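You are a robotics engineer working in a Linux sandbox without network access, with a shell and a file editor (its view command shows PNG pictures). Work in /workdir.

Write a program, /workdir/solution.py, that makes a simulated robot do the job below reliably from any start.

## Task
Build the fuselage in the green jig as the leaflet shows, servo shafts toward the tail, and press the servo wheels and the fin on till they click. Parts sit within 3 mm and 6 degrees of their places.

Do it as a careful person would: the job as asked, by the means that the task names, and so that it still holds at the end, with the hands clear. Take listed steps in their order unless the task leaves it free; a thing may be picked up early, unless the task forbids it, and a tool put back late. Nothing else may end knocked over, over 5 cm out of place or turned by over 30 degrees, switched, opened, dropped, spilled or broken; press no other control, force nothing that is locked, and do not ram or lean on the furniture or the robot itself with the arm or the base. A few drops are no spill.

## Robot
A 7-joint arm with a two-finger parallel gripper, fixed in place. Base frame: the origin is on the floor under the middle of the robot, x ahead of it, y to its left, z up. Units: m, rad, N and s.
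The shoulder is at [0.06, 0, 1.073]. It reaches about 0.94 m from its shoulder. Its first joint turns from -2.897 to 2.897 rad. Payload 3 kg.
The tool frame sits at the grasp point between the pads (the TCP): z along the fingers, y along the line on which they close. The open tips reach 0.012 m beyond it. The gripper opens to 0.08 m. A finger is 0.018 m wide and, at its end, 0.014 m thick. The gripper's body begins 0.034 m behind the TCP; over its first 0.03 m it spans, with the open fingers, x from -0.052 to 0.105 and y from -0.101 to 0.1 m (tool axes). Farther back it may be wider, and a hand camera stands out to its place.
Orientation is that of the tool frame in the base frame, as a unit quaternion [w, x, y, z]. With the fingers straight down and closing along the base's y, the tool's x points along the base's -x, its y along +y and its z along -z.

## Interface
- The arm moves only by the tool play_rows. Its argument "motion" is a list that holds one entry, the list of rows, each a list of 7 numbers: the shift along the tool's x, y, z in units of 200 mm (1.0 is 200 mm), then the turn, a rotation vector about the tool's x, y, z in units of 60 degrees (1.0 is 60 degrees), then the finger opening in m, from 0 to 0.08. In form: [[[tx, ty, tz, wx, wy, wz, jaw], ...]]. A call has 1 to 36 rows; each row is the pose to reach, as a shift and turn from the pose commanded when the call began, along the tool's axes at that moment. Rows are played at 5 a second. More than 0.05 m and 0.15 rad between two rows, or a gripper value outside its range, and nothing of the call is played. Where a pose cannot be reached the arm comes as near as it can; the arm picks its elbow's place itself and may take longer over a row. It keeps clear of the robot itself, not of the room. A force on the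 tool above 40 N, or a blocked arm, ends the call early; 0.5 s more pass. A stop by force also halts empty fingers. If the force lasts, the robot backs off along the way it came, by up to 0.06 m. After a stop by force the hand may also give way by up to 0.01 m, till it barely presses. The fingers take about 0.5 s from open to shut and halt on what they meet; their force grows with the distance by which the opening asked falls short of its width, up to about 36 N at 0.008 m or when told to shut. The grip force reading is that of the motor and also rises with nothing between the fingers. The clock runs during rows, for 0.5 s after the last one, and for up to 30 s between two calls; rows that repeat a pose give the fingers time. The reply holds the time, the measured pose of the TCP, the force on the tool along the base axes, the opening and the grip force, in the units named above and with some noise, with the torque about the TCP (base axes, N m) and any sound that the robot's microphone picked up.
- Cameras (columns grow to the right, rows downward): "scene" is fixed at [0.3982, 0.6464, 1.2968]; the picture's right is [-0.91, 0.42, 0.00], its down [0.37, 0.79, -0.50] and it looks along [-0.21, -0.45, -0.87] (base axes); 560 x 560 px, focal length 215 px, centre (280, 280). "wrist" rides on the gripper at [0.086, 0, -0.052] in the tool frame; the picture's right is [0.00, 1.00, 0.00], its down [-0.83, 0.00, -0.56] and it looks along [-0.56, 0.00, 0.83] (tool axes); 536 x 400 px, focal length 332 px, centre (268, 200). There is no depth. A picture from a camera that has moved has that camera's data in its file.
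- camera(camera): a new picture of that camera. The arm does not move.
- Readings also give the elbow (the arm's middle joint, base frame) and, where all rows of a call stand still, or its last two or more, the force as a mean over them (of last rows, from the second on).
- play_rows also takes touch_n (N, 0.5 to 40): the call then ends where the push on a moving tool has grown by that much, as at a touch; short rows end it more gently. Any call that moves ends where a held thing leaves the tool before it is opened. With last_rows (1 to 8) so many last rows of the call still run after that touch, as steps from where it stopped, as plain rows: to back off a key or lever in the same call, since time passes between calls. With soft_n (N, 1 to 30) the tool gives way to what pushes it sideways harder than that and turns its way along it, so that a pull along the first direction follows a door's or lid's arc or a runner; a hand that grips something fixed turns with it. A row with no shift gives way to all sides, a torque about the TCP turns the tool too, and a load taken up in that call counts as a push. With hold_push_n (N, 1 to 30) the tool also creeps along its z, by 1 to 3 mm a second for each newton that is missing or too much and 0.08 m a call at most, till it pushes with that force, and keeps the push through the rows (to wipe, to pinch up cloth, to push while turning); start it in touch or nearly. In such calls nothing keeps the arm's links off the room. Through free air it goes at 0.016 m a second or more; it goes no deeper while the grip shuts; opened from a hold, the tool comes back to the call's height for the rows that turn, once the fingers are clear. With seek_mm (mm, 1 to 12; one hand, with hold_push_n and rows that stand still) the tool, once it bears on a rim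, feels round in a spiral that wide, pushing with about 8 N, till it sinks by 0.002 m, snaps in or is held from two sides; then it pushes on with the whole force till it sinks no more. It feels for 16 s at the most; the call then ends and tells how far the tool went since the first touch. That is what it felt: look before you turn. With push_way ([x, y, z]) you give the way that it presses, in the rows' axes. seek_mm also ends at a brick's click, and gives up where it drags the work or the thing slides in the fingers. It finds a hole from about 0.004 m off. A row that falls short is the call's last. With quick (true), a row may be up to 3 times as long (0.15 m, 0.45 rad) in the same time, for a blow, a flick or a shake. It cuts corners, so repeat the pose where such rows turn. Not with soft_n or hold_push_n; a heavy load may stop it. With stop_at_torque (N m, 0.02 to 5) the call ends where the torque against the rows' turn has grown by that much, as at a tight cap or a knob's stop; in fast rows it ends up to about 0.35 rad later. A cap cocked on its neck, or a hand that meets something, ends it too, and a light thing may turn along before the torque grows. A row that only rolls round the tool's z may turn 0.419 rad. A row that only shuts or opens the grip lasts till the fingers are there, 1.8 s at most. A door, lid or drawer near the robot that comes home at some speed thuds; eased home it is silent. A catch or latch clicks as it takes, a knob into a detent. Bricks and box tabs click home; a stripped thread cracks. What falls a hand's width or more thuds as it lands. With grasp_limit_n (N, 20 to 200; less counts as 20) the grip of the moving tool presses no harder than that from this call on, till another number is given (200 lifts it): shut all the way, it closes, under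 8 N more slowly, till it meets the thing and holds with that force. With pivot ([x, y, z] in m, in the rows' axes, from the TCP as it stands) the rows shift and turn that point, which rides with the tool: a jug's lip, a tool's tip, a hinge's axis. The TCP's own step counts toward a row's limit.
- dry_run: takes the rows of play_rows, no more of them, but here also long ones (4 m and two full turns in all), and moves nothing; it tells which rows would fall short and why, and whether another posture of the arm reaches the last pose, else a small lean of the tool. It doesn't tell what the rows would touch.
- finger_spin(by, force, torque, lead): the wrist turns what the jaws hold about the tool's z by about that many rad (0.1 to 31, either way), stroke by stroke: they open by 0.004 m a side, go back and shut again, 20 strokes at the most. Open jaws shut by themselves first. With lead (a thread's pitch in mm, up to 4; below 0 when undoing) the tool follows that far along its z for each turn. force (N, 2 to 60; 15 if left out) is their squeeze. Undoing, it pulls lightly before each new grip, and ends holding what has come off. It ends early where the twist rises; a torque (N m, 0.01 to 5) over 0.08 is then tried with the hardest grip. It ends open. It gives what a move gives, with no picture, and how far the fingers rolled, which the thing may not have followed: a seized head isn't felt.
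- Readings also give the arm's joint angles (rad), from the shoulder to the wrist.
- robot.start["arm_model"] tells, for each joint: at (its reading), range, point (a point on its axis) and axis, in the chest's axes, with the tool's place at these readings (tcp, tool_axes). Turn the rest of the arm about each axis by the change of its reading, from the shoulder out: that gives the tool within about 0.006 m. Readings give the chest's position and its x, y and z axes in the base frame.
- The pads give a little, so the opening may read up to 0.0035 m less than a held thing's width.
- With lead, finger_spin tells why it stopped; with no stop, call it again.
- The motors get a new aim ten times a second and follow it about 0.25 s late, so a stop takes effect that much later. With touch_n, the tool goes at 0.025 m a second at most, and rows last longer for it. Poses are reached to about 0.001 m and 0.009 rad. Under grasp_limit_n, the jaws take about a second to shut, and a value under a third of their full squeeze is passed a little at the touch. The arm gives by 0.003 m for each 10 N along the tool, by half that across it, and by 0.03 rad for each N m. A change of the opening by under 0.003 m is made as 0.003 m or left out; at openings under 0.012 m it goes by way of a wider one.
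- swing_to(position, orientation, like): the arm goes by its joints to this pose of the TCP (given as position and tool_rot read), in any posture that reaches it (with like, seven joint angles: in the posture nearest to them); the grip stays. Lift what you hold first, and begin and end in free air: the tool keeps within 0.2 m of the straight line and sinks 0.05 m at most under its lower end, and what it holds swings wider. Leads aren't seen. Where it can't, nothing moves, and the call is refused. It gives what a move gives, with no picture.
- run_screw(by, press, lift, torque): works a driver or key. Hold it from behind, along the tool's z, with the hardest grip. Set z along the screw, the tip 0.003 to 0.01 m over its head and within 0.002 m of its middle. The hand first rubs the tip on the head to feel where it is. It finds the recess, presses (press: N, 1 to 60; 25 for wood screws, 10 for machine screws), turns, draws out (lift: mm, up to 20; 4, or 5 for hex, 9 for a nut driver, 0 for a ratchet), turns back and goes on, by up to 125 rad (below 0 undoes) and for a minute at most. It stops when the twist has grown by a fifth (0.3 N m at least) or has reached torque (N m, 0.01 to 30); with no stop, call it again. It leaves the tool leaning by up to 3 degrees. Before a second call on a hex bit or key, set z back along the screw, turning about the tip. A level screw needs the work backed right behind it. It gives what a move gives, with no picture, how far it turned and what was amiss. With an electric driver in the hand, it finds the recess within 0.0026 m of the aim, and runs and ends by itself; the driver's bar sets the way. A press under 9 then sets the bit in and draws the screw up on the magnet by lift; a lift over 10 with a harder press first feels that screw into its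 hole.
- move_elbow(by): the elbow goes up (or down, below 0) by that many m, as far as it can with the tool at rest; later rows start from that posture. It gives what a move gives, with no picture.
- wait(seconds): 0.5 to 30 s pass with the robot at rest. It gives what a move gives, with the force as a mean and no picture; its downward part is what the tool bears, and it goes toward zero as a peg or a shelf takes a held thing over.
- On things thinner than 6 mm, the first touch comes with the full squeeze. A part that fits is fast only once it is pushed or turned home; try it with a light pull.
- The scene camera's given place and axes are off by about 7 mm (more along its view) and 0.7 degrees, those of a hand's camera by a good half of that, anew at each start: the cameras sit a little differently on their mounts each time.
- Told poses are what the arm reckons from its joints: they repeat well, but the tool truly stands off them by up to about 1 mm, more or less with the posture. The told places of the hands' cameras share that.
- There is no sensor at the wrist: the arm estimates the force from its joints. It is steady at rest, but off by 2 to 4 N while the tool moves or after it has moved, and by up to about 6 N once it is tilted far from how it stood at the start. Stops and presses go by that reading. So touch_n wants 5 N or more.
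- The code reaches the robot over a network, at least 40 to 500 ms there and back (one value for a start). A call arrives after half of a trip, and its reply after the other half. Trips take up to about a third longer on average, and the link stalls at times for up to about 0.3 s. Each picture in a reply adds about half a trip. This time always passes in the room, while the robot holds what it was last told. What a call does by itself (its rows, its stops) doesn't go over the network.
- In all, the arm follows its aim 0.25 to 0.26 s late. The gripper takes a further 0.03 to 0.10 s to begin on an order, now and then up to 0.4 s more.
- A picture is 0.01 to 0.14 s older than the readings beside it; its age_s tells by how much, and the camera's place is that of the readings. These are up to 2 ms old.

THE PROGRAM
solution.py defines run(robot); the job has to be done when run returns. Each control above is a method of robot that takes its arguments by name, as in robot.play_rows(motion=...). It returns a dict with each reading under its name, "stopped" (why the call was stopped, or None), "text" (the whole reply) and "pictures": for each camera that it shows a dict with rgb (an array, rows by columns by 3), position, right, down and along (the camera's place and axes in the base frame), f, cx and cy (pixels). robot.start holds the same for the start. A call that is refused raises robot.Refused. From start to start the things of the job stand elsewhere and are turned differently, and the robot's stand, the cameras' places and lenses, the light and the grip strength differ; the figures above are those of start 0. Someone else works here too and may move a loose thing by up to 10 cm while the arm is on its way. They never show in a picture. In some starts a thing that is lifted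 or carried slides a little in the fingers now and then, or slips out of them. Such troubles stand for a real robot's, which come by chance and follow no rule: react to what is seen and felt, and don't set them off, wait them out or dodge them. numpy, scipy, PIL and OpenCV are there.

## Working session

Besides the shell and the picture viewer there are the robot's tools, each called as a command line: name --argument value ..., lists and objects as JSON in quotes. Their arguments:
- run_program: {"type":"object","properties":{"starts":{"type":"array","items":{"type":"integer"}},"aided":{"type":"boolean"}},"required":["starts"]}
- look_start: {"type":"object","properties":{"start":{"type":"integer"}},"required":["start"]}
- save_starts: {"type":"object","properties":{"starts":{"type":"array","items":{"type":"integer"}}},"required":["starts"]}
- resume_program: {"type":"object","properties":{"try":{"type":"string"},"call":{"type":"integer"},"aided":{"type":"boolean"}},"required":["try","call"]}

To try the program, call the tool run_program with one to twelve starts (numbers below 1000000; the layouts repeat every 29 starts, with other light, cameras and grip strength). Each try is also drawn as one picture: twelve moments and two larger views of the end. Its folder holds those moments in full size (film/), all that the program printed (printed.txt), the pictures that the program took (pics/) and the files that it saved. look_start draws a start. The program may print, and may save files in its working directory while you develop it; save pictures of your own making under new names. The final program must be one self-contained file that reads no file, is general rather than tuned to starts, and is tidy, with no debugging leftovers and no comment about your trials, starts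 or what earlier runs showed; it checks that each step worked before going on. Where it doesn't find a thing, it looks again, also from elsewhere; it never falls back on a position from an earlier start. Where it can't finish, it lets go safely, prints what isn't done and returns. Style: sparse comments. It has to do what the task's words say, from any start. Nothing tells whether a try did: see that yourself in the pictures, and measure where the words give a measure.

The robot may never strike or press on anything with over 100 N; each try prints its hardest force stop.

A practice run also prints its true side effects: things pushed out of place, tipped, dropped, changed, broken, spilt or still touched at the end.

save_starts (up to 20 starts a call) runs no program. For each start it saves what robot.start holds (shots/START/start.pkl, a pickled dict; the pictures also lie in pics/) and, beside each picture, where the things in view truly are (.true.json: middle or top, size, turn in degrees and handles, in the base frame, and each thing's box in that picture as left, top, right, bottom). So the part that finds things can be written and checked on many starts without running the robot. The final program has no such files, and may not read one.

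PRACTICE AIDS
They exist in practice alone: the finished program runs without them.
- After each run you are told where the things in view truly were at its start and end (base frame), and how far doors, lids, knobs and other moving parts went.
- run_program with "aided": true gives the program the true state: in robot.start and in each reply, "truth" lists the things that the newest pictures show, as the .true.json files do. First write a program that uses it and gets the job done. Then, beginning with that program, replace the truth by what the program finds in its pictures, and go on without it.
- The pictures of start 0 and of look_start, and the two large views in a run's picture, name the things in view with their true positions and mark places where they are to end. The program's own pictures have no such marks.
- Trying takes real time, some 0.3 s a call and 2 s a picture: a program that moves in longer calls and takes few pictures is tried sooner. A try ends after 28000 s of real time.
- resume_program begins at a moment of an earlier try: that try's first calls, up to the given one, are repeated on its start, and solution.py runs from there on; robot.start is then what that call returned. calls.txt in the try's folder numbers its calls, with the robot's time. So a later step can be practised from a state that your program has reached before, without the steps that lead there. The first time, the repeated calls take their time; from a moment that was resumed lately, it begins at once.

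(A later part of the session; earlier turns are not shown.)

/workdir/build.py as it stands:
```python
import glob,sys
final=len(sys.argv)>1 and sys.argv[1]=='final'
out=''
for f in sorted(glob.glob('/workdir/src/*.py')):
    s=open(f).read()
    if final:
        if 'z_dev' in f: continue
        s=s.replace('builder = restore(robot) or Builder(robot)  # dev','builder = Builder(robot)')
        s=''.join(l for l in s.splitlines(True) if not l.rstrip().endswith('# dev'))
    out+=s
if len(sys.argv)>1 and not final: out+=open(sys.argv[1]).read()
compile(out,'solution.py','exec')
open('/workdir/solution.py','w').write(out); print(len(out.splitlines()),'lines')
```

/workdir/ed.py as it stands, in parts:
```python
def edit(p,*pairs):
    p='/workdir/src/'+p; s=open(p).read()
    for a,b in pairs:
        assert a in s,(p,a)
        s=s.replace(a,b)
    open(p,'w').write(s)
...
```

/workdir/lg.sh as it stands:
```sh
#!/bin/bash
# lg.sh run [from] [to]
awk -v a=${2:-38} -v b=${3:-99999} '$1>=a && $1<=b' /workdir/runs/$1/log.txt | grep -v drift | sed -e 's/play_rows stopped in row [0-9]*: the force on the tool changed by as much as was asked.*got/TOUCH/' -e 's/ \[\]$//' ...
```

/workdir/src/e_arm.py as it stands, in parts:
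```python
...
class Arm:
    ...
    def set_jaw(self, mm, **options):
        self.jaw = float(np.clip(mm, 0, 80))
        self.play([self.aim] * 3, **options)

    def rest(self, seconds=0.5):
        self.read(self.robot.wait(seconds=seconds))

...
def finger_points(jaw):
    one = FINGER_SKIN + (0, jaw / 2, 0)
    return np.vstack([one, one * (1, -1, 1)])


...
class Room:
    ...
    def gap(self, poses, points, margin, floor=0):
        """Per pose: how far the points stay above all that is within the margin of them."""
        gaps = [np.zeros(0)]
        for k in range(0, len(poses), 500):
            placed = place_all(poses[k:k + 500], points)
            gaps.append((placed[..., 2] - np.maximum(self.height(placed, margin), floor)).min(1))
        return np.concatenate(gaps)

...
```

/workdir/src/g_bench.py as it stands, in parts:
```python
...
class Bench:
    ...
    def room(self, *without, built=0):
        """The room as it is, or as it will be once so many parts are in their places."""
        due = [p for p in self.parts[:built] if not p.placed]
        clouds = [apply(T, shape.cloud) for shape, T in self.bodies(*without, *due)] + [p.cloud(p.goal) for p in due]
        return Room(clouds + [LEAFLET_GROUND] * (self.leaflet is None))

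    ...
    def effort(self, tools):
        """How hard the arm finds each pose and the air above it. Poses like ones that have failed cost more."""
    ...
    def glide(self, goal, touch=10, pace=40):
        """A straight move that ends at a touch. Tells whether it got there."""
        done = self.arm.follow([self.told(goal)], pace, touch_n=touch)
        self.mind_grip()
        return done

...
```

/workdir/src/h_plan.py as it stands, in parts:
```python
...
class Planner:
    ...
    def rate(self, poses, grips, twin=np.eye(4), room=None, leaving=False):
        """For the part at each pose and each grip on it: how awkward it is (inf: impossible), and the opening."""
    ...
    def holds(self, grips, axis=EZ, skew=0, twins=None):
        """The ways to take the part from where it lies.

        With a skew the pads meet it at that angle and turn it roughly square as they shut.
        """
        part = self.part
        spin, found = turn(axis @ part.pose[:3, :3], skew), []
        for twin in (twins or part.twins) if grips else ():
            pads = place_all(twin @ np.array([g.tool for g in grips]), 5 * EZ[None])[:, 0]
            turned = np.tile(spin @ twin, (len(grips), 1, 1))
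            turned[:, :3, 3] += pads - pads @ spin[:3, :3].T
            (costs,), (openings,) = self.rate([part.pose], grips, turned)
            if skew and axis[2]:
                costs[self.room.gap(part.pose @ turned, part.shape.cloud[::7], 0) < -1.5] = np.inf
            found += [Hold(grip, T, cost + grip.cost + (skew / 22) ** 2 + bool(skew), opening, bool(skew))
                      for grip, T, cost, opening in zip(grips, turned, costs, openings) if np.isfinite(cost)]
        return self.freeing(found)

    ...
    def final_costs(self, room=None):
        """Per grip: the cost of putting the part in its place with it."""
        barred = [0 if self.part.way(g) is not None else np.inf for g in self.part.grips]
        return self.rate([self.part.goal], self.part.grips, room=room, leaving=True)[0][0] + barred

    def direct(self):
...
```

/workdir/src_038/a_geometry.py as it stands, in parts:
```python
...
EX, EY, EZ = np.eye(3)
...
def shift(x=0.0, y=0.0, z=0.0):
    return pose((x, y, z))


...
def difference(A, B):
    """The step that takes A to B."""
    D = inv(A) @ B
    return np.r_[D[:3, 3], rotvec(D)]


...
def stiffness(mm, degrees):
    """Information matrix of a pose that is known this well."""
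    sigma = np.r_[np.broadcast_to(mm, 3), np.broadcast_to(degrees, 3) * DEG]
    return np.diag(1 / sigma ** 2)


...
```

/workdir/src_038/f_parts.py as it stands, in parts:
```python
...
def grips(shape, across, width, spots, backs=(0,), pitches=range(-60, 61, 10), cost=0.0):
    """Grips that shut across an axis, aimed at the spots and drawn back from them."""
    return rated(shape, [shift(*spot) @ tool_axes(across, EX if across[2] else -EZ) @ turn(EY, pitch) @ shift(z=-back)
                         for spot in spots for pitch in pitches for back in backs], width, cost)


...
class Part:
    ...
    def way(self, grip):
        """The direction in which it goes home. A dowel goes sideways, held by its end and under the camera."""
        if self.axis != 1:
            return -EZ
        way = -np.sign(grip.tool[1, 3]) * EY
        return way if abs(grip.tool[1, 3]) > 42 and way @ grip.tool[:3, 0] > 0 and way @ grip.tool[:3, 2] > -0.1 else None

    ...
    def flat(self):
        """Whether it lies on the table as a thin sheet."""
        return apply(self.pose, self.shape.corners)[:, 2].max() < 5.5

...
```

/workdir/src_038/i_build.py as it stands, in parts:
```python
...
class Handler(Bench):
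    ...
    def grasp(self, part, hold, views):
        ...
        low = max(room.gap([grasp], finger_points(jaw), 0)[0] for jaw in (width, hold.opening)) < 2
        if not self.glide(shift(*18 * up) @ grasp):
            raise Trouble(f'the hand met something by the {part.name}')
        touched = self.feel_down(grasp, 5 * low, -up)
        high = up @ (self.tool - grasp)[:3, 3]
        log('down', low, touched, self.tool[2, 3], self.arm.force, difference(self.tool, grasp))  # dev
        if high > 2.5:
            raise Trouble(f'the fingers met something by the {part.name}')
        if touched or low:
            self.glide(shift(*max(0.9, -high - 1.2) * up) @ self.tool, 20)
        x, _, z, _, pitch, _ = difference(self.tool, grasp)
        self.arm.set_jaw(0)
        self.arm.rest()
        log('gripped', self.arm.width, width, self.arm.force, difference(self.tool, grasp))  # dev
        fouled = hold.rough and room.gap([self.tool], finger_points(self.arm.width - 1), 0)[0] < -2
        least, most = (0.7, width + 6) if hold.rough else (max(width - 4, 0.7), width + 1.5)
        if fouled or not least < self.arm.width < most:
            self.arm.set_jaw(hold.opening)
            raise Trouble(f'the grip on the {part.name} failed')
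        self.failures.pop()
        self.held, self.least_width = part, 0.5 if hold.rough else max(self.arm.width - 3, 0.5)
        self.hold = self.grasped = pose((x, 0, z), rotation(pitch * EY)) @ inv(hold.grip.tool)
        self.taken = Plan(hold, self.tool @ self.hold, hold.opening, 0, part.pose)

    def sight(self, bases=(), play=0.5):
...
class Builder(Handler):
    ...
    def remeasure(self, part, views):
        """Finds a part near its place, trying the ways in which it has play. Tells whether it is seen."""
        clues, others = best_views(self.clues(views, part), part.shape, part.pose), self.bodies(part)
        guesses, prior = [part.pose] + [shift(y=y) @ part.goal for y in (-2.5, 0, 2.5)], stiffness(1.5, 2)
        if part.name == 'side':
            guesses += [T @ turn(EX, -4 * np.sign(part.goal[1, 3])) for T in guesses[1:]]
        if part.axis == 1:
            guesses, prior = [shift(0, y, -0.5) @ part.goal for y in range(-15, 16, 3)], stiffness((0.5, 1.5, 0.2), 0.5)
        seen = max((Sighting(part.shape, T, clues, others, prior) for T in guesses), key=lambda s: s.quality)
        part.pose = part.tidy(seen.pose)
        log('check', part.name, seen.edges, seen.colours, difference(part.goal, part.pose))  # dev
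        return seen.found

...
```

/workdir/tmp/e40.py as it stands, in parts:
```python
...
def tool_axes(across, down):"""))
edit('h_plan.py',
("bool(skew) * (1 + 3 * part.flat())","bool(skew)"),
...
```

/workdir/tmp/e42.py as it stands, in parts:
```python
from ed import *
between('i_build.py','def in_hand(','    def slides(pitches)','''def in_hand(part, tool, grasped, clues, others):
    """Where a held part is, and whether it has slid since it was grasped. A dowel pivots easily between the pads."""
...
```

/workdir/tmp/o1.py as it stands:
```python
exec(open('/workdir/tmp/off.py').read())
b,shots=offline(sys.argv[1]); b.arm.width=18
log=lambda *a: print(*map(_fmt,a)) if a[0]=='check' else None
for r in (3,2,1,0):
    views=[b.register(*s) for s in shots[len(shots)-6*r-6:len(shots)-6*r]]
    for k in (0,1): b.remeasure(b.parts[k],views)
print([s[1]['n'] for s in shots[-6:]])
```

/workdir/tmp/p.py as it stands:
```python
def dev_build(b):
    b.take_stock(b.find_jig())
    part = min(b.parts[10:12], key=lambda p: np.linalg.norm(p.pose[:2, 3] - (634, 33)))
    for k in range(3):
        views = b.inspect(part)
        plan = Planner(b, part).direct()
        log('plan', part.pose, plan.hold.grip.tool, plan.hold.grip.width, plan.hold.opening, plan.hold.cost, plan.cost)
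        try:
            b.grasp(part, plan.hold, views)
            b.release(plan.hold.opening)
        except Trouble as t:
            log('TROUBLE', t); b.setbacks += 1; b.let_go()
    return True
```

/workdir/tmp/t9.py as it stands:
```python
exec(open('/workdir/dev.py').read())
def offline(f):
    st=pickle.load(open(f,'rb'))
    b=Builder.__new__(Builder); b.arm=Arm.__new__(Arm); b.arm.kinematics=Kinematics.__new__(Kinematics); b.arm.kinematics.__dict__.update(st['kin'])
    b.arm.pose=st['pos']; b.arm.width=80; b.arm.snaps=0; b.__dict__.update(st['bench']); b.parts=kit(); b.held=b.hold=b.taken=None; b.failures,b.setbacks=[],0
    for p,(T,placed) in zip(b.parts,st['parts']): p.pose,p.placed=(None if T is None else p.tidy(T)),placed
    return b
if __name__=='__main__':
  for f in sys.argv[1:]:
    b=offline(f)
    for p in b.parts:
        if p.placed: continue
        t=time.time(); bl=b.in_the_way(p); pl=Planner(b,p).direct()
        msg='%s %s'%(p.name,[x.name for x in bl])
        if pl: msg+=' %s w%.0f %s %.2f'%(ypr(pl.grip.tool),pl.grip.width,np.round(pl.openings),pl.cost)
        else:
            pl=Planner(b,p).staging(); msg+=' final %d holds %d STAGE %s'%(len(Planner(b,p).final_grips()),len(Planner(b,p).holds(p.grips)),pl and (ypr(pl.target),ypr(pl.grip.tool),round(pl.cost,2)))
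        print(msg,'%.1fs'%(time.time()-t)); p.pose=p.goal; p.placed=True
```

```bash
cd /workdir && cat src/f_parts.py; grep -n "def servo" -A22 src/b_models.py
```

```text
# ---------------------------------------------------------------- the parts and their places

PAD = np.array(list(itertools.product(np.arange(-8.5, 9), [0], np.arange(-8.5, 12))))
HALF_TURN = turn(EZ, 180)
FORMERS = ('firewall', 'window former', 'forked former', 'low former')
AGAINST_CRADLE = [shift(410, 0, 16) @ flip @ shift(-29) @ turn(EY, 34) @ shift(-1.5) for flip in (np.eye(4), HALF_TURN)]
BOXY = ('battery', 'receiver', 'boom', 'servo')
SEARCH_ORDER = (*FORMERS, 'dowel', 'tailplane', 'fin', 'hatch', 'battery', 'servo', 'side', 'boom', 'servo plate',
                'receiver', 'servo wheel')
RESTS_ON = {'side': FORMERS, 'boom': ('low former',), 'servo plate': ('side',), 'servo': ('servo plate',),
            'servo wheel': ('servo',), 'dowel': ('side',), 'tailplane': ('boom',), 'fin': ('boom',)}


class Grip:
    """A way to hold a part: the tool's pose in the part's frame, and the width between the pads."""

    def __init__(self, tool, width, cost):
        self.tool, self.width, self.cost = tool, width, cost


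def out_of_sight(shape, tool):
    """The share of a held shape that lies behind the fingers, where the hand's camera misses it."""
    x, _, z = apply(inv(tool), shape.cloud[::20]).T
    return (x + 2.1 * z < -24).mean()


def between_pads(tool, points):
    x, _, z = apply(inv(tool), points).T
    return ((np.abs(x) < 9) & (z < TIP)).any()


def tool_axes(across, down):
    return pose(axes=np.array([np.cross(across, down), across, down]).T)


def rated(shape, tools, width, cost):
    """Grips for those tool poses whose pads both meet the shape, either way round. Much contact is cheap."""
    tools = np.array(tools)
    touching = [shape.contains(place_all(tools, PAD + side * (width / 2 - 0.7) * EY).reshape(-1, 3)) for side in (-1, 1)]
    areas = (touching[0] & touching[1]).reshape(len(tools), -1).sum(1)
    wider = shape.contains(place_all(tools, finger_points(width + 1)[::2]).reshape(-1, 3)).reshape(len(tools), -1).any(1)
    levers = np.linalg.norm(tools[:, :3, 3] - shape.middle, axis=1)
    return [Grip(tool @ flip, width, cost + 0.6 * math.log(1 + 100 / area) + lever / 80 + out_of_sight(shape, tool @ flip))
            for tool, area, lever in zip(tools, areas * ~wider, levers) if area > 2 for flip in (np.eye(4), HALF_TURN)]


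def grips(shape, across, width, spots, backs=(0,), pitches=range(-60, 61, 10), cost=0.0):
    """Grips that shut across an axis, aimed at the spots and drawn back from them."""
    return rated(shape, [shift(*spot) @ tool_axes(across, EX if across[2] else -EZ) @ turn(EY, pitch) @ shift(z=-back)
                         for spot in spots for pitch in pitches for back in backs], width, cost)


def low_grips(shape, across, width, spots, downs=(-EZ,), pitches=range(-50, 51, 10), cost=0.0):
    """Grips whose fingertips, at the spots, just clear what the shape lies on."""
    tools = []
    for down, spot, pitch, clearance in itertools.product(downs, spots, pitches, (0.6, 1.6)):
        tool = shift(*spot) @ tool_axes(across, down) @ turn(EY, pitch) @ shift(z=-TIP)
        lowest = apply(tool, [(-9, 0, TIP), (9, 0, TIP)])
        lowest = lowest[lowest @ down > (lowest @ down).max() - 0.01].mean(0)
        tools.append(shift(*spot - lowest + down * ((shape.corners @ down).max() - clearance - down @ spot)) @ tool)
    return rated(shape, tools, width, cost)


class Part:
    """One piece of the kit. It goes home along a straight line of the given length.

    Twins are the turns that leave it the same, stands the racks and slots that hold it up, faces its ways to lie.
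    """

    def __init__(self, name, shape, holds, goal, travel, twins=(), stands=(), clicks=False, axis=None, faces=()):
        self.name, self.shape, self.grips, self.goal, self.travel = name, shape, tuple(holds), goal, travel
        self.twins = [np.eye(4), *twins]
        self.stands, self.clicks, self.axis = stands, clicks, axis
        self.faces = [np.eye(4)] * (name not in FORMERS) + list(faces)
        self.rests_on, self.labelled = RESTS_ON.get(name, ()), name in ('battery', 'receiver')
        self.size = (shape.high - shape.low).max()
        self.pose, self.prior, self.placed, self.clicked, self.dropped = None, None, False, False, False
        self.doubted = np.zeros(3)

    def cloud(self, T=None):
        return apply(self.pose if T is None else T, self.shape.cloud)

    def marks(self, T):
        return self.cloud(T)[::len(self.shape.cloud) // 16]

    def way(self, grip):
        """The direction in which it goes home. A dowel goes sideways, held by its end and under the camera."""
        if self.axis != 1:
            return -EZ
        way = -np.sign(grip.tool[1, 3]) * EY
        return way if abs(grip.tool[1, 3]) > 42 and way @ grip.tool[:3, 0] > 0 and way @ grip.tool[:3, 2] > -0.1 else None

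    def tidy(self, T):
        """Of the poses that look the same as T, the one that is turned most like the goal."""
        if self.axis is not None:
            axis = T[:3, self.axis]
            x = unit(np.cross(axis, EZ) + 0.03 * np.cross(axis, np.cross(EX, axis)) * (self.axis == 2))
            T = pose(T[:3, 3], np.array([x, axis, np.cross(x, axis)] if self.axis == 1 else [x, np.cross(axis, x), axis]).T)
        return max((T @ twin for twin in self.twins), key=lambda other: np.trace(other) + 3 * other[2, 2])

    def error(self):
        """How far the part is from its goal, in mm and degrees."""
        distance = np.linalg.norm(apply(self.pose, self.shape.middle) - apply(self.goal, self.shape.middle))
        if self.axis is None:
            return distance, apart(self.goal, self.pose)[1]
        return distance, math.acos(np.clip(self.pose[self.axis, self.axis], -1, 1)) / DEG

    def flat(self):
        """Whether it lies on the table as a thin sheet."""
        return apply(self.pose, self.shape.corners)[:, 2].max() < 5.5

    def threaded(self):
        """Whether it is a dowel that sticks in a hole."""
        near = np.abs(self.cloud() - self.goal[:3, 3]) < (6, 33, 6)
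        return self.axis == 1 and near.all(1).any()

    def core(self):
        """Points a little way inside it."""
        picks = slice(0, None, 1 + len(self.shape.skin) // 400)
        return apply(self.pose, self.shape.skin[picks] - 1.3 * self.shape.skin_normal[picks])

    def seated(self):
        """Whether it sits in its place, though maybe not yet true."""
        x, y, z = np.abs(apply(self.pose, self.shape.middle) - apply(self.goal, self.shape.middle))
        if self.axis == 1:
            return x < 5 and y < 18 and z < 6 and self.error()[1] < 8
        return self.clicked or x < 5 and y < 5 and z < 1.2 + self.clicks and self.error()[1] < 5

    def within(self, mm, degrees):
        return self.pose is not None and (np.array(self.error()) < (mm, degrees)).all()


def kit():
    """The parts in the leaflet's order."""
    all_round, slight = range(-180, 180, 10), range(-30, 31, 10)
    on_side, on_end = [turn(EX, 90), turn(EX, -90)], [turn(EY, 90), turn(EY, -90)]
    parts = []
    for name, shape, goal in (('battery', Shape(battery()), shift(45, 0, 35)),
                              ('receiver', Shape(receiver(), 1.5), shift(135, 0, 40))):
        length, width, _ = 2 * shape.high
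        holds = grips(shape, EX, length, [(0, 0, 0)], range(0, 25, 3), all_round, length / 200)
        holds += grips(shape, EY, width, [(0, 0, 0)], range(0, 37, 3), all_round, width / 200)
        parts.append(Part(name, shape, holds, goal, 9, [HALF_TURN], faces=[*on_side, *on_end, turn(EX, 180)]))
    for name, prisms, x, rack in zip(FORMERS, formers(), SLOTS, (97, 321, -15, 209)):
        shape = Shape(prisms)
        top = shape.high[2]
        holds = grips(shape, EX, 3, [(0, y, top - depth) for y in (-22, 0, 22) for depth in (4, 8, 14, 20)], pitches=slight)
        holds += grips(shape, EY, 58.4, [(0, 0, top - 8)], (0, 4, 8), cost=3)
        holds += grips(shape, EX, 3, [(0, 0, top / 2)], range(14, 45, 6), range(-180, 180, 20), 3)
        holds += low_grips(shape, EY, 58.4, [(0, 0, max(top - 18, 40))], (EX, -EX), range(-55, 56, 5), 3)
        holds += low_grips(shape, EY, 58.4, [(0, 0, 47.5)], (EX, -EX), (0,), 3)
        holds += low_grips(shape, EY, 36, [(0, 0, 2)], (EX, -EX), (0,), 3.5)
        holds += low_grips(shape, EZ, top - 12, [(0, y, top / 2 + 6) for y in (-29, 29)], (EX, -EX), (-15, 0, 15), 3)
        holds = [g for g in holds if g.width != 58.4 or not between_pads(g.tool, [(-1.5, 0, 38.2), (1.5, 0, 38.2)])]
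        stands = [shift(rack, 105, 4) @ turn(EZ, 90)]
        stands += [shift(later, 0, 5) for later in SLOTS[2:]] if name == 'window former' else AGAINST_CRADLE
        parts.append(Part(name, shape, holds, shift(x, 0, 5), 11, [HALF_TURN], stands, faces=on_end))
    shape = Shape(side())
    holds = grips(shape, EY, 3, [(x, 0, z) for x in (-20, 0, 20) for z in (52, 58)], pitches=slight)
    holds += grips(shape, EY, 3, [(x, 0, 39) for x in (-120, -95, -70, 65, 120)], pitches=range(-40, 41, 10))
    holds += low_grips(shape, EX, 34, [(45, 0, 23.5)], (EY, -EY), (-50, -45, -40, 40, 45, 50), 3)
    holds += low_grips(shape, EZ, 45, [(x, 0, 22.5) for x in (-100, -70)], (EY, -EY), (-15, 0, 15), 3)
    holds += low_grips(shape, EZ, 66, [(x, 0, 33) for x in (-20, 0, 20)], (EY, -EY), slight, 3)
    parts += [Part('side', shape, holds, shift(135, y, 16), 25, faces=on_side) for y in (31, -31)]
    shape = Shape(boom())
    holds = grips(shape, EY, 10, [(x, 0, 0) for x in range(-130, 100, 15)], (0, 3, 6, 8, 10), range(-40, 41, 10))
    holds += grips(shape, EZ, 10, [(x, 0, 0) for x in range(-130, 100, 45)], (3, 8), all_round, 2)
    holds += grips(shape, EY, 10, [(x, 0, 0) for x in range(-130, 100, 45)], (3, 8), range(150, 211, 15), 2)
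    holds += grips(shape, EX, 14, [(-60, 0, 0)], (18, 19, 20), all_round, 2)
    parts.append(Part('boom', shape, holds, shift(330, 0, 43), 18, stands=[shift(115, -98, 25)], faces=on_side))
    shape = Shape(servo_plate(), 1.5)
    holds = grips(shape, EX, 52, [(0, y, 0) for y in (-12, 0, 12)], (4, 7, 9), range(-30, 31, 5))
    holds += low_grips(shape, EX, 52, [(0, y, 0) for y in (-20, -10, 0, 10, 20)], pitches=range(-45, 46, 5))
    holds += grips(shape, EY, 73, [(0, 0, 0)], (4, 7, 9), range(-30, 31, 5), 1)
    holds += low_grips(shape, EY, 73, [(0, 0, 0)], pitches=range(-45, 46, 5), cost=1)
    holds += grips(shape, EZ, 3, [(0, 0, 0)], (18, 24, 30), range(-180, 180, 15), 3)
    parts.append(Part('servo plate', shape, holds, shift(225, 0, 60.5), 7, [HALF_TURN, turn(EX, 180), turn(EY, 180)]))
    shape = Shape(servo(), 1.2)
    holds = grips(shape, EX, 22.8, [(0, 0, 5)], (9.7, 11), range(-40, 41, 10))
    holds += grips(shape, EY, 11.8, [(0, 0, 3), (0, 0, -5)], (0, 5, 10, 13), all_round, 0.7)
    holds += grips(shape, EX, 32, [(0, 0, 1)], (0, 3, 6, 9), all_round, 0.7)
    holds += low_grips(shape, EX, 32, [(0, 0, z) for z in (-2, 1, 4)], (EY, -EY), range(-55, 56, 5), 0.7)
    parts += [Part('servo', shape, holds, shift(225, y, 62), 16, faces=on_side) for y in (17, -17)]
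    shape = Shape(wheel(), 1.2)
    holds = grips(shape, EX, 21, [(0, 0, 7.2)], (4, 6, 8, 10), range(-70, 71, 10))
    holds += grips(shape, EX, 21, [(0, 0, 7.2)], (5, 9), [*range(-130, -79, 10), *range(80, 131, 10)], 1)
    holds += low_grips(shape, EX, 21, [(0, 0, 7.2)], (EZ,), range(-50, 51, 5), 1)
    holds = [Grip(turn(EZ, a) @ g.tool, g.width, g.cost) for g in holds for a in range(0, 180, 30)]
    parts += [Part('servo wheel', shape, holds, shift(230.5, y, 74), 4, [turn(EZ, a) for a in range(30, 360, 30)],
                   clicks=True, axis=2, faces=[turn(EX, a) for a in (41, 90, 180)]) for y in (17, -17)]
    shape = Shape(dowel())
    ends = [(0, y, 0) for y in (-46, -44, 44, 46)]
    holds = grips(shape, EX, 6, ends, (1, 3), (-20, -10, 10, 20)) + grips(shape, EX, 6, ends, (1, 3), (0,), 0.6)
    holds += low_grips(shape, EX, 6, [(0, y, 0) for y in (-40, -12, 0, 12, 40)], pitches=slight)
    parts += [Part('dowel', shape, holds, shift(135 + x, 0, 72), 87, [HALF_TURN], [shift(410, y, 19) @ turn(EZ, 90)],
                   axis=1) for x, y in zip(DOWEL_HOLES, (-80, -120))]
    shape = Shape(hatch())
    holds = grips(shape, EY, 36, [(x, 0, 12) for x in (0, 8, 16, 24)], (6, 8, 10, 13), range(-50, 51, 10))
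    holds += grips(shape, EY, 65, [(x, 0, 1.5) for x in (-25, 0, 25)], (6, 9, 11), range(-50, 51, 10), 1)
    holds += grips(shape, EY, 65, [(x, 0, 1.5) for x in (-30, 0, 30)], (5, 9), range(60, 301, 10), 2)
    holds += grips(shape, EX, 72, [(0, y, -2.5) for y in (-24, 0, 24)], (10, 12, 14), range(120, 241, 10), 2)
    parts.append(Part('hatch', shape, holds, shift(39.3, 0, 61), 5, faces=[turn(EY, 110), turn(EY, 180)]))
    shape = Shape(tailplane())
    holds = grips(shape, EX, 58, [(0, y, 0) for y in (-8, 0, 8)], (4, 6, 8, 10), range(-45, 46, 5))
    holds += low_grips(shape, EX, 58, [(0, 0, 0)], pitches=range(-45, 46, 5))
    parts.append(Part('tailplane', shape, holds, shift(465, 0, 53), 13, [turn(EX, 180)],
                      [shift(410, -185, 14) @ turn(EZ, 90)]))
    shape = Shape(fin())
    holds = grips(shape, EY, 4, [(x, 0, z) for x in (8, 15) for z in (53, 60)], pitches=slight)
    root = Shape([box('red', -24, 29.5, -3, 3, 6, 16)])
    holds += grips(root, EX, 53.5, [(2.75, y, 11) for y in (-4, -2, 0, 2, 4)], (7, 9), range(-140, 141, 5), 2)
    parts.append(Part('fin', shape, holds, shift(465, 0, 55), 9, stands=[shift(600, 115, 4)], clicks=True,
                      faces=[turn(EX, 94), turn(EX, -94)]))
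    return parts
78:def servo_plate():
79-    outline = mirrored([(10, -36.5), (10, -28.7), (26, -28.7), (26, 28.7), (10, 28.7), (10, 36.5)])
80-    return [Prism('ply', 'z', -1.5, 1.5, outline, [rect(-11.9, 11.9, y - 6.4, y + 6.4) for y in (-17, 17)])]
81-
82-
83:def servo():
84-    return [box('blue', -11.4, 11.4, -5.9, 5.9, -16, 8, 0.7), box('blue', -16, -11.4, -5.9, 5.9, 0, 2, 0.3),
85-            box('blue', 11.4, 16, -5.9, 5.9, 0, 2, 0.3), post('blue', 5.5, 0, 5.6, 8, 12, 16),
86-            post('white', 5.5, 0, 2.2, 12, 15.4, 14)]
87-
88-
89-def wheel():
90-    return [Prism('white', 'z', 5.5, 9, circle(0, 0, 10.55, 28), faint_foot=True),
91-            Prism('white', 'z', 0, 5.5, circle(0, 0, 4.2, 14), [circle(0, 0, 2.3, 10)])]
92-
93-
94-def dowel():
95-    tips = [Prism('dowel', 'y', *sorted((sign * a, sign * b)), circle(0, 0, radius, 8), radius=0.3)
96-            for sign in (-1, 1) for a, b, radius in ((45.5, 48, 2.6), (48, 50, 1.9))]
97-    return [Prism('dowel', 'y', -45.5, 45.5, circle(0, 0, 2.95, 24)), *tips]
98-
99-
100-def hatch():
101-    canopy = [(-32, 3), (35.3, 3), (35.3, 22.7), (4, 22.7), (-16.5, 16.5), (-32, 5.3)]
102-    return [box('red', -42.5, 42.5, -32.5, 32.5, 0, 3, 0.4), Prism('navy', 'y', -17.4, 17.4, canopy, radius=3),
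103-            box('floor', -36, 36, -28, 28, -5, 0)]
104-
105-
```

```bash
cd /workdir && cat > tmp/fx.py <<'EOF'
from ed import *
edit('i_build.py',
("""        if touched or low:
            self.glide(shift(*max(0.9, -high - 1.2) * up) @ self.tool, 20)
        x, _, z, _, pitch, _ = difference(self.tool, grasp)
        self.arm.set_jaw(0)
        self.arm.rest()
        log('gripped', self.arm.width, width, self.arm.force, difference(self.tool, grasp))  # dev
        fouled = hold.rough and room.gap([self.tool], finger_points(self.arm.width - 1), 0)[0] < -2
        least, most = (0.7, width + 6) if hold.rough else (max(width - 4, 0.7), width + 1.5)
""",
"""        if touched or low:
            self.glide(shift(*max(0.9, -high - 1.2) * up) @ self.tool, 20)
        least, most = (0.7, width + 6) if hold.rough else (max(width - 4, 0.7), width + 1.5)
        for again in range(1 if hold.rough or part.flat() else 3):
            if again:
                # Jaws that stop early may have caught a ledge, such as a servo's flange.
                self.arm.set_jaw(hold.opening)
                self.glide(shift(*1.1 * up) @ self.tool, 20)
            x, _, z, _, pitch, _ = difference(self.tool, grasp)
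            self.arm.set_jaw(0)
            self.arm.rest()
            log('gripped', self.arm.width, width, self.arm.force, difference(self.tool, grasp))  # dev
            if self.arm.width < most:
                break
        fouled = hold.rough and room.gap([self.tool], finger_points(self.arm.width - 1), 0)[0] < -2
"""),
("""        guesses, prior = [part.pose] + [shift(y=y) @ part.goal for y in (-2.5, 0, 2.5)], stiffness(1.5, 2)
""",
"""        guesses = [part.pose] + [shift(y=y) @ part.goal for y in (-2.5, 0, 2.5)]
        prior = stiffness(1.5, 0.3 if part.placed and part.labelled else 2)
"""))
edit('h_plan.py',
("""        barred = [0 if self.part.way(g) is not None else np.inf for g in self.part.grips]
        return self.rate([self.part.goal], self.part.grips, room=room, leaving=True)[0][0] + barred
""",
"""        part = self.part
        costs = self.rate([part.goal], part.grips, room=room, leaving=True)[0][0]
        costs[[part.way(grip) is None for grip in part.grips]] = np.inf
        fine = np.flatnonzero(np.isfinite(costs))
        if part.axis == 1 and len(fine):
            starts = [shift(*13 * EZ - (part.travel + 9) * part.way(part.grips[k])) @ part.goal @ part.grips[k].tool for k in fine]
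            costs[fine[np.isinf(self.bench.effort(np.array(starts)))]] = np.inf
        return costs
"""))
EOF
PYTHONPATH=. python3 tmp/fx.py && python3 build.py && export OMP_NUM_THREADS=1 PYTHONWARNINGS=ignore && grep -n "def effort" -A16 src/g_bench.py && grep -n "def glide" -A22 src/g_bench.py && grep -n "def follow" -A28 src/e_arm.py && timeout 500 python3 tmp/o1.py 039_start234
```

```text
2866 lines
79:    def effort(self, tools):
80-        """How hard the arm finds each pose and the air above it. Poses like ones that have failed cost more."""
81-        q, effort = self.solve(tools)
82-        tight = np.isfinite(effort) & ((q[:, 3] > 2.6) | (effort > 0.6))
83-        if tight.any():
84-            effort[tight] = np.maximum(effort[tight], self.solve(shift(z=100) @ tools[tight])[1])
85-        for failed in self.failures:
86-            offset = np.abs(tools - failed)
87-            effort += 1.5 * ((offset[:, :3, 3].max(1) < 15) & (offset[:, :3, :3].max((1, 2)) < 0.3))
88-        return effort
89-
90-    def outline(self):
91-        """Points on the hand and on what it holds, in the tool's frame."""
92-        held = [self.held.cloud(self.hold)[::4]] if self.held else []
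93-        return np.vstack([PALM.cloud[::2], finger_points(self.arm.width)[::6], *held])
94-
95-    def glide(self, goal, touch=10, pace=40):
95:    def glide(self, goal, touch=10, pace=40):
96-        """A straight move that ends at a touch. Tells whether it got there."""
97-        done = self.arm.follow([self.told(goal)], pace, touch_n=touch)
98-        self.mind_grip()
99-        return done
100-
101-    def mind_grip(self):
102-        if self.held and (self.arm.width < self.least_width or 'left the tool' in str(self.arm.stopped)):
103-            part, self.held = self.held, None
104-            self.arm.set_jaw(self.taken.hold.grip.width + 4)
105-            part.pose, part.dropped = self.tool @ self.hold, True
106-            part.pose[2, 3] -= max(self.room(part).gap([part.pose], part.shape.cloud, 0)[0], 0)
107-            raise Trouble(f'the {part.name} slipped out of the fingers')
108-
109-    def rise(self, height, tugs=1):
110-        goal = shift(z=height) @ self.tool
111-        if height > 0 and not any(self.glide(goal, 20) for _ in range(tugs)):
112-            raise Trouble('the hand is caught')
113-
114-    def travel(self, goal):
115-        """Goes to a pose through free air, by way of the table's middle if there is no nearer way."""
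116-        if self.held and self.skim(goal) or self.cross(goal):
117-            return
104:    def follow_aim(self, aim):
105-        """Rows count from the commanded pose, about which the arm comes to rest with some play."""
106-        lost = self.stopped or (np.array(apart(aim, self.pose)) > (1.4, 0.6)).any()
107-        self.aim = self.pose if lost else nudged(aim, 0.15 * difference(aim, self.pose))
108-
109-    def reaches(self, poses):
110-        picks = np.unique(np.linspace(0, len(poses) - 1, 30).round().astype(int))
111-        try:
112-            return 'would fall short' not in self.robot.dry_run(motion=[self.rows([poses[i] for i in picks])])['text']
113-        except self.robot.Refused:
114-            return False
115-
116:    def follow(self, path, pace=40, **options):
117-        """Moves through the poses, with up to pace mm a row. Tells whether nothing stopped it."""
118-        path = list(path)
119-        while path:
120-            rows, here = [], self.aim
121-            while path and len(rows) < 34 and apart(self.aim, here)[1] < 140:
122-                step = difference(here, path[0])
123-                n = math.ceil(max(np.linalg.norm(step[:3]) / pace, np.linalg.norm(step[3:]) / min(0.13, pace / 200), 1e-6))
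124-                here = nudged(here, step / n)
125-                rows.append(here)
126-                if n == 1:
127-                    path.pop(0)
128-            self.play(rows + rows[-1:] * (not options), **options)
129-            if self.stopped:
130-                return False
131-        return True
132-
133-    def set_jaw(self, mm, **options):
134-        self.jaw = float(np.clip(mm, 0, 80))
135-        self.play([self.aim] * 3, **options)
136-
137-    def rest(self, seconds=0.5):
138-        self.read(self.robot.wait(seconds=seconds))
139-
140-    def swing(self, goal, joints):
141-        x, y, z, w = map(float, Rotation.from_matrix(goal[:3, :3]).as_quat())
142-        self.read(self.robot.swing_to(position=list(map(float, goal[:3, 3] / 1000)), orientation=[w, x, y, z],
143-                                      like=list(map(float, joints))))
144-        self.follow_aim(goal)
check battery 0.37 -0.54 [0.5 0.1 -0.4|-0.0 0.0 0.0]
check receiver 0.45 0.59 [0.7 0.4 -1.2|0.2 0.0 0.1]
check battery 0.39 -0.54 [-0.2 1.0 -1.1|0.0 0.0 -0.0]
check receiver 0.44 0.60 [0.7 0.6 -1.2|0.4 0.0 0.1]
check battery 0.33 -0.55 [-0.4 0.7 -1.2|0.0 0.0 -0.0]
check receiver 0.46 0.60 [0.7 0.4 -1.1|0.1 0.1 0.1]
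check battery 0.40 -0.51 [-0.4 0.9 -1.1|0.0 0.0 -0.0]
check receiver 0.45 0.59 [0.7 0.4 -1.2|0.1 0.1 0.0]
[1410, 1414, 1418, 1421, 1425, 1428]
```

```bash
cd /workdir && cat sim.py | head -80
```

```text
"""sim.py layouts... : offline run of the planner with a perfect arm and perfect sight"""
__name0__=__name__; __name__='x'
exec(open('/workdir/tmp/t9.py').read())
class Ref(Exception): pass
class FakeArm:
    def __init__(s,b):
        s.kinematics=b.arm.kinematics; s.pose=b.arm.pose; s.width=s.jaw=80; s.grip=0; s.snaps=0; s.stopped=None; s.force=np.zeros(3); s.b=b
        s.joints=s.kinematics.solve([s.pose])[0][0]; s.robot=type('R',(),{'Refused':Ref})
    def follow(s,path,pace=40,**o):
        s.pose=path[-1]; q,st=s.kinematics.solve([s.pose]); s.joints=q[0]
        if not np.isfinite(st[0]): OUT.append('   ! unreachable '+ypr(s.b.tool)+' q4 %.2f'%q[0,3])
        return True
    def play(s,poses,**o):
        if o.get('hold_push_n',0)>=20: s.snaps+=1
    def set_jaw(s,mm): s.jaw=s.width=mm if mm else s.grip
    aim=property(lambda s:s.pose)
    def rest(s,*a): pass
    def reaches(s,p): return True
    def swing(s,g,q): s.pose=g; s.joints=q
class Seen:
    def __init__(s,shape,T,*a,**k): s.pose=T; s.edges=s.colours=s.quality=s.score=1; s.found=True
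Sighting=Fit=Seen
def in_hand(part,tool,grasped,*a): return tool@grasped,False
class Scorer:
    def __init__(s,*a): pass
    def __call__(s,p): return -np.abs(np.arange(len(p))-len(p)//2)
def best_views(*a): return []
OUT=[]
def log(*a):
    if a[0] in('aside','drag','swung','TROUBLE','TROUBLE again','tour','no low way') or a[0]=='plan' and (VERB or a[-1]>6): OUT.append('   '+' '.join(map(_fmt,a)))
def checkpoint(*a): pass
def note(*a): pass
def print_(*a): pass
Fitting.push=lambda s,d,**k: s.arm.follow([s.bench.told(s.short_of(max(d,0)))])
class Sim(Builder):
    def look(s): return None
    def shoot(s): return None,None
    def register(s,*a): return None
    def clues(s,*a): return []
    def remeasure(s,*a): return True
    def find(s,part,*a,**k): part.prior=np.eye(6); return Seen(None,part.pose)
    def feel_down(s,goal,*a): s.glide(goal); return False
    def grasp(s,part,hold,views): s.arm.grip=hold.grip.width; super().grasp(part,hold,views)
    def set_down(s,plan):
        part=s.held; super().set_down(plan)
        part.pose=part.tidy(part.pose)
def make(f):
    b=offline(f); b.__class__=Sim; b.drift=np.eye(4); b.arm=FakeArm(b); return b
VERB=False
if __name0__=='__main__':
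    import builtins,io,contextlib
    for n in sys.argv[1:]:
        if n=='-v': VERB=True; continue
        t=time.time(); b=make(n if '/' in n else f'lay/{n}.pkl'); OUT.clear()
        with contextlib.redirect_stdout(io.StringIO()):
            for p in b.parts:
                if not b.place(p): OUT.append('   FAILED '+p.name+' '+ypr(p.pose)); p.pose,p.placed=p.goal,True
        print(n,'%.0fs'%(time.time()-t)); print('\n'.join(dict.fromkeys(OUT)),flush=True)
```

```bash
cd /workdir && export OMP_NUM_THREADS=1 PYTHONWARNINGS=ignore && (timeout 550 python3 sim.py 0 8 > tmp/s1.txt 2>&1 & timeout 550 python3 sim.py 25 9 > tmp/s2.txt 2>&1; wait); cut -c1-200 tmp/s1.txt tmp/s2.txt; python3 build.py tmp/p.py
```

```text
0 72s
   aside boom (-80.0 -50.0 8.0|-90.0 0.0 0.0) (-40.0 0.0 10.0|0.0 0.0 180.0) 10 24.00 24.00 False None 1.43 5.33
   aside battery (280.0 -110.0 11.0|150.0 0.0 90.0) (0.0 6.0 0.0|90.0 -90.0 0.0) 62.00 76.00 76.00 False None 1.16 10.67
   aside battery (280.0 -95.0 18.3|180.0 0.0 -15.0) (0.0 -15.6 9.0|90.0 -60.0 180.0) 62.00 76.00 76.00 False None 1.63 7.76
8 70s
   aside battery (-80.0 -170.0 16.0|-90.0 0.0 0.0) (-17.4 0.0 20.7|180.0 40.0 180.0) 22.00 44.00 36.00 True None 5.04 9.14
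   aside servo (129.7 -155.0 5.9|-90.0 0.0 90.0) (0.0 9.0 1.0|-90.0 90.0 0.0) 32 46.00 46.00 False None 2.34 13.48
   aside servo (-35.0 -215.1 17.0|0.0 0.0 15.0) (0.0 9.7 1.8|90.0 50.0 180.0) 32 46.00 46.00 False None 3.56 9.13
25 51s
   aside boom (415.0 220.0 8.0|-60.0 0.0 0.0) (-8.6 0.0 7.9|0.0 10.0 180.0) 10 24.00 24.00 False None 0.75 4.59
   aside hatch (-50.0 -155.0 5.0|-120.0 0.0 0.0) (-8.4 0.0 22.0|0.0 -40.0 180.0) 36 50.00 50.00 True None 3.99 7.70
9 36s
   plan tailplane (465.0 0.0 53.0|0.0 0.0 0.0) (0.0 2.1 13.4|-90.0 -45.0 180.0) 58 72.00 72.00 False None 5.81 7.52
2879 lines
```

run_program --starts '[238]' --aided true

```text
start 238: the program ran to its end; ended at 169 s after 107 calls; force stops 0; side effects: none; picture: runs/041_start238/film.png
truly, at the start (base frame, m): forked former middle [0.221, 0.712, 0.781], turned 45.0 degrees; firewall middle [0.3, 0.633, 0.772], turned 45.0 degrees; low former middle [0.379, 0.554, 0.768], turned 45.0 degrees; window former middle [0.459, 0.475, 0.781], turned 45.0 degrees; nose hatch middle [0.755, 0.368, 0.754], turned 179.0 degrees; wing dowel middle [0.362, 0.252, 0.759], turned 45.0 degrees; wing dowel middle [0.391, 0.281, 0.759], turned 45.0 degrees; fuselage side middle [0.1, 0.405, 0.779], turned -45.0 degrees; fuselage side middle [0.132, 0.436, 0.779], turned -45.0 degrees; tail boom middle [0.17, 0.477, 0.772], turned -45.0 degrees; tailplane middle [0.293, 0.197, 0.754], turned 45.0 degrees; micro servo middle [0.472, 0.403, 0.756], turned -136.0 degrees; micro servo middle [0.629, 0.202, 0.76], turned 141.0 degrees; small battery middle [0.394, 0.069, 0.756], turned -62.0 degrees; receiver middle [0.522, 0.035, 0.763], turned -81.0 degrees; servo plate middle [0.525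, 0.214, 0.745], turned -40.0 degrees
truly, at the end (base frame, m): forked former middle [0.221, 0.712, 0.781], turned 45.0 degrees; firewall middle [0.3, 0.633, 0.772], turned 45.0 degrees; low former middle [0.379, 0.554, 0.768], turned 45.0 degrees; window former middle [0.459, 0.475, 0.781], turned 45.0 degrees; nose hatch middle [0.755, 0.368, 0.754], turned 179.0 degrees; wing dowel middle [0.362, 0.252, 0.759], turned 45.0 degrees; wing dowel middle [0.391, 0.281, 0.759], turned 45.0 degrees; fuselage side middle [0.1, 0.405, 0.779], turned -45.0 degrees; fuselage side middle [0.132, 0.436, 0.779], turned -45.0 degrees; tail boom middle [0.17, 0.477, 0.772], turned -45.0 degrees; tailplane middle [0.293, 0.197, 0.754], turned 45.0 degrees; micro servo middle [0.472, 0.403, 0.756], turned -136.0 degrees; micro servo middle [0.631, 0.2, 0.76], turned 142.0 degrees; small battery middle [0.394, 0.069, 0.756], turned -62.0 degrees; receiver middle [0.522, 0.035, 0.763], turned -81.0 degrees; servo plate middle [0.525, 0.214, 0.745], turned -40.0 degrees
```

```bash
cd /workdir && cut -c1-190 runs/041_start238/printed.txt | tail -30
```

```text
(no output)
```

```bash
cd /workdir && ls runs/041_start238 | head; W=190 ./lg.sh 041_start238 1 200 | tail -30
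```

```text
calls.txt
film
film.png
log.txt
notes.pkl
pics
printed.txt
solution.py
truth.pkl
40 find tailplane (400.4 -208.6 14.1|90.5 .5 0) .81 .42 .98 11
40 find fin (599.9 115.1 4.1|-.2 .1 0) .72 .57 .95 11
40 find hatch (606.4 239.1 5.1|-135.4 -.3 0) .70 .48 .89 11
40 find battery (562.0 -227.1 16.0|163.1 0 0) .61 .55 .83 11
40 find servo (634.6 32.5 20.0|-174.0 0 -.1) .50 .59 .73 11
40 find servo (381.0 64.0 16.0|-91.1 0 .2) .58 .52 .79 11
40 find side (116.9 -153.0 6.0|0 0 0) .71 .70 .99 11
40 find side (116.9 -198.0 5.9|0 0 0) .69 .65 .95 11
40 find boom (115.0 -98.0 24.9|0 0 .3) .68 .71 .97 11
40 find servo plate (551.9 -32.0 5.7|4.6 -.2 0) .73 .24 .83 11
40 find receiver (676.4 -161.5 23.5|-35.2 8.4 -5.7) .53 .67 .80 11
40 find servo wheel (632.1 -66.0 3.9|-40.7 0 0) .87 .87 1.22 11
40 find servo wheel (587.1 -108.5 3.9|-135.7 0 0) .87 .87 1.21 11
48 find servo (634.5 32.6 20.1|-174.0 0 -.1) .56 .72 .85 2
48 plan (634.5 32.6 20.1|-174.0 0 -.1) (0 0 14.7|90.0 0 180.0) 22.80 36.80 .83 .83
53 pre-grasp .51 .75 [.1 0 .1|-.3 -.3 .1]
55 down False False 34.75 [-.7, -.6, 0] [.2 .4 -.1|.2 .1 0]
57 gripped 26.70 22.80 [-.7, -1.0, .9] [.1 0 .3|.2 .1 0]
61 gripped 21.80 22.80 [-.9, -.4, -.6] [.1 -.1 1.8|.2 .1 0]
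72 find servo (634.3 32.2 20.1|-174.1 0 -.1) .55 .72 .84 2
72 plan (634.3 32.2 20.1|-174.1 0 -.1) (0 0 14.7|90.0 0 180.0) 22.80 36.80 .83 .83
77 pre-grasp .50 .75 [0 -.1 -.1|-.5 .1 -.3]
79 down False False 34.85 [-1.2, -.2, -1.4] [.2 .1 0|.2 .2 .1]
81 gripped 31.00 22.80 [-1.2, -.3, -1.4] [.1 .1 0|.2 .2 .1]
85 gripped 21.80 22.80 [-1.4, .7, -1.3] [.2 0 1.1|.2 .2 .1]
96 find servo (634.5 32.2 20.1|-174.1 0 -.1) .57 .72 .86 2
96 plan (634.5 32.2 20.1|-174.1 0 -.1) (0 0 14.7|90.0 0 180.0) 22.80 36.80 .83 .83
101 pre-grasp .54 .76 [0 -.1 .1|-.4 -.1 -.1]
103 down False False 35.01 [.3, 2.3, -2.4] [.2 .1 .1|.1 -.1 .1]
105 gripped 21.80 22.80 [.4, 2.5, -.8] [.2 .2 .5|.1 -.1 .1]
```

```bash
cd /workdir && python3 build.py final && python3 tmp/unused.py; grep -n "# dev\|log(\|note(\|checkpoint\|open(\|truth" solution.py | head; awk 'length>135' solution.py | wc -l; cp solution.py final_042.py; rm -rf src_042; cp -r src src_042; diff final_038.py solution.py; ls STOP DROP 2>&1
```

```text
2733 lines
attrs set()
long [(2046, 131)]
["# log of red over green, of blue over green, and of brightness, all against the table's", '        logs = np.log(small + 6)', '        dx, dy = (cv2.Sobel(np.log(view.smooth + 20), -1, *way) / 8 for way in ((1, 0), (0, 1)))', '            light = np.log(sample(view.smooth[..., 1], view.project(points)) + 10)', '            light = np.log(sample(view.smooth[..., 1], view.project(points)) + 10)', '        spots = [cv2.morphologyEx(np.log(view.smooth.min(2) + 10), cv2.MORPH_BLACKHAT, np.ones((size, size))) for view in views]']
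555:        logs = np.log(small + 6)
566:        dx, dy = (cv2.Sobel(np.log(view.smooth + 20), -1, *way) / 8 for way in ((1, 0), (0, 1)))
865:            light = np.log(sample(view.smooth[..., 1], view.project(points)) + 10)
881:            light = np.log(sample(view.smooth[..., 1], view.project(points)) + 10)
993:        spots = [cv2.morphologyEx(np.log(view.smooth.min(2) + 10), cv2.MORPH_BLACKHAT, np.ones((size, size))) for view in views]
1289:    return [Grip(tool @ flip, width, cost + 0.6 * math.log(1 + 100 / area) + lever / 80 + out_of_sight(shape, tool @ flip))
0
2041,2042c2041,2048
<         barred = [0 if self.part.way(g) is not None else np.inf for g in self.part.grips]
<         return self.rate([self.part.goal], self.part.grips, room=room, leaving=True)[0][0] + barred
---
>         part = self.part
>         costs = self.rate([part.goal], part.grips, room=room, leaving=True)[0][0]
>         costs[[part.way(grip) is None for grip in part.grips]] = np.inf
>         fine = np.flatnonzero(np.isfinite(costs))
>         if part.axis == 1 and len(fine):
>             starts = [shift(*13 * EZ - (part.travel + 9) * part.way(part.grips[k])) @ part.goal @ part.grips[k].tool for k in fine]
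>             costs[fine[np.isinf(self.bench.effort(np.array(starts)))]] = np.inf
>         return costs
2363,2366d2368
<         x, _, z, _, pitch, _ = difference(self.tool, grasp)
<         self.arm.set_jaw(0)
<         self.arm.rest()
<         fouled = hold.rough and room.gap([self.tool], finger_points(self.arm.width - 1), 0)[0] < -2
2367a2370,2380
>         for again in range(1 if hold.rough or part.flat() else 3):
>             if again:
>                 # Jaws that stop early may have caught a ledge, such as a servo's flange.
>                 self.arm.set_jaw(hold.opening)
>                 self.glide(shift(*1.1 * up) @ self.tool, 20)
>             x, _, z, _, pitch, _ = difference(self.tool, grasp)
>             self.arm.set_jaw(0)
>             self.arm.rest()
>             if self.arm.width < most:
>                 break
>         fouled = hold.rough and room.gap([self.tool], finger_points(self.arm.width - 1), 0)[0] < -2
2513c2526,2527
<         guesses, prior = [part.pose] + [shift(y=y) @ part.goal for y in (-2.5, 0, 2.5)], stiffness(1.5, 2)
---
>         guesses = [part.pose] + [shift(y=y) @ part.goal for y in (-2.5, 0, 2.5)]
>         prior = stiffness(1.5, 0.3 if part.placed and part.labelled else 2)
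ls: cannot access 'STOP': No such file or directory
ls: cannot access 'DROP': No such file or directory
```

```bash
cd /workdir && cat > tmp/fx.py <<'EOF'
from ed import *
edit('h_plan.py',
("""            starts = [shift(*13 * EZ - (part.travel + 9) * part.way(part.grips[k])) @ part.goal @ part.grips[k].tool for k in fine]
            costs[fine[np.isinf(self.bench.effort(np.array(starts)))]] = np.inf
""",
"""            grips = [part.grips[k] for k in fine]
            lined_up = [shift(*13 * EZ - (part.travel + 9) * part.way(grip)) @ part.goal @ grip.tool for grip in grips]
            costs[fine[np.isinf(self.bench.effort(np.array(lined_up)))]] = np.inf
"""))
EOF
PYTHONPATH=. python3 tmp/fx.py; export OMP_NUM_THREADS=1 PYTHONWARNINGS=ignore; python3 build.py >/dev/null; timeout 300 python3 sim.py 25 | cut -c1-160; python3 build.py final && python3 tmp/unused.py | head -2; cp solution.py final_042.py; rm -rf src_042; cp -r src src_042
```

```text
25 55s
   aside boom (415.0 220.0 8.0|-60.0 0.0 0.0) (-8.6 0.0 7.9|0.0 10.0 180.0) 10 24.00 24.00 False None 0.75 4.59
   aside hatch (-50.0 -155.0 5.0|-120.0 0.0 0.0) (-8.4 0.0 22.0|0.0 -40.0 180.0) 36 50.00 50.00 True None 3.99 7.70
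2734 lines
attrs set()
long []
```

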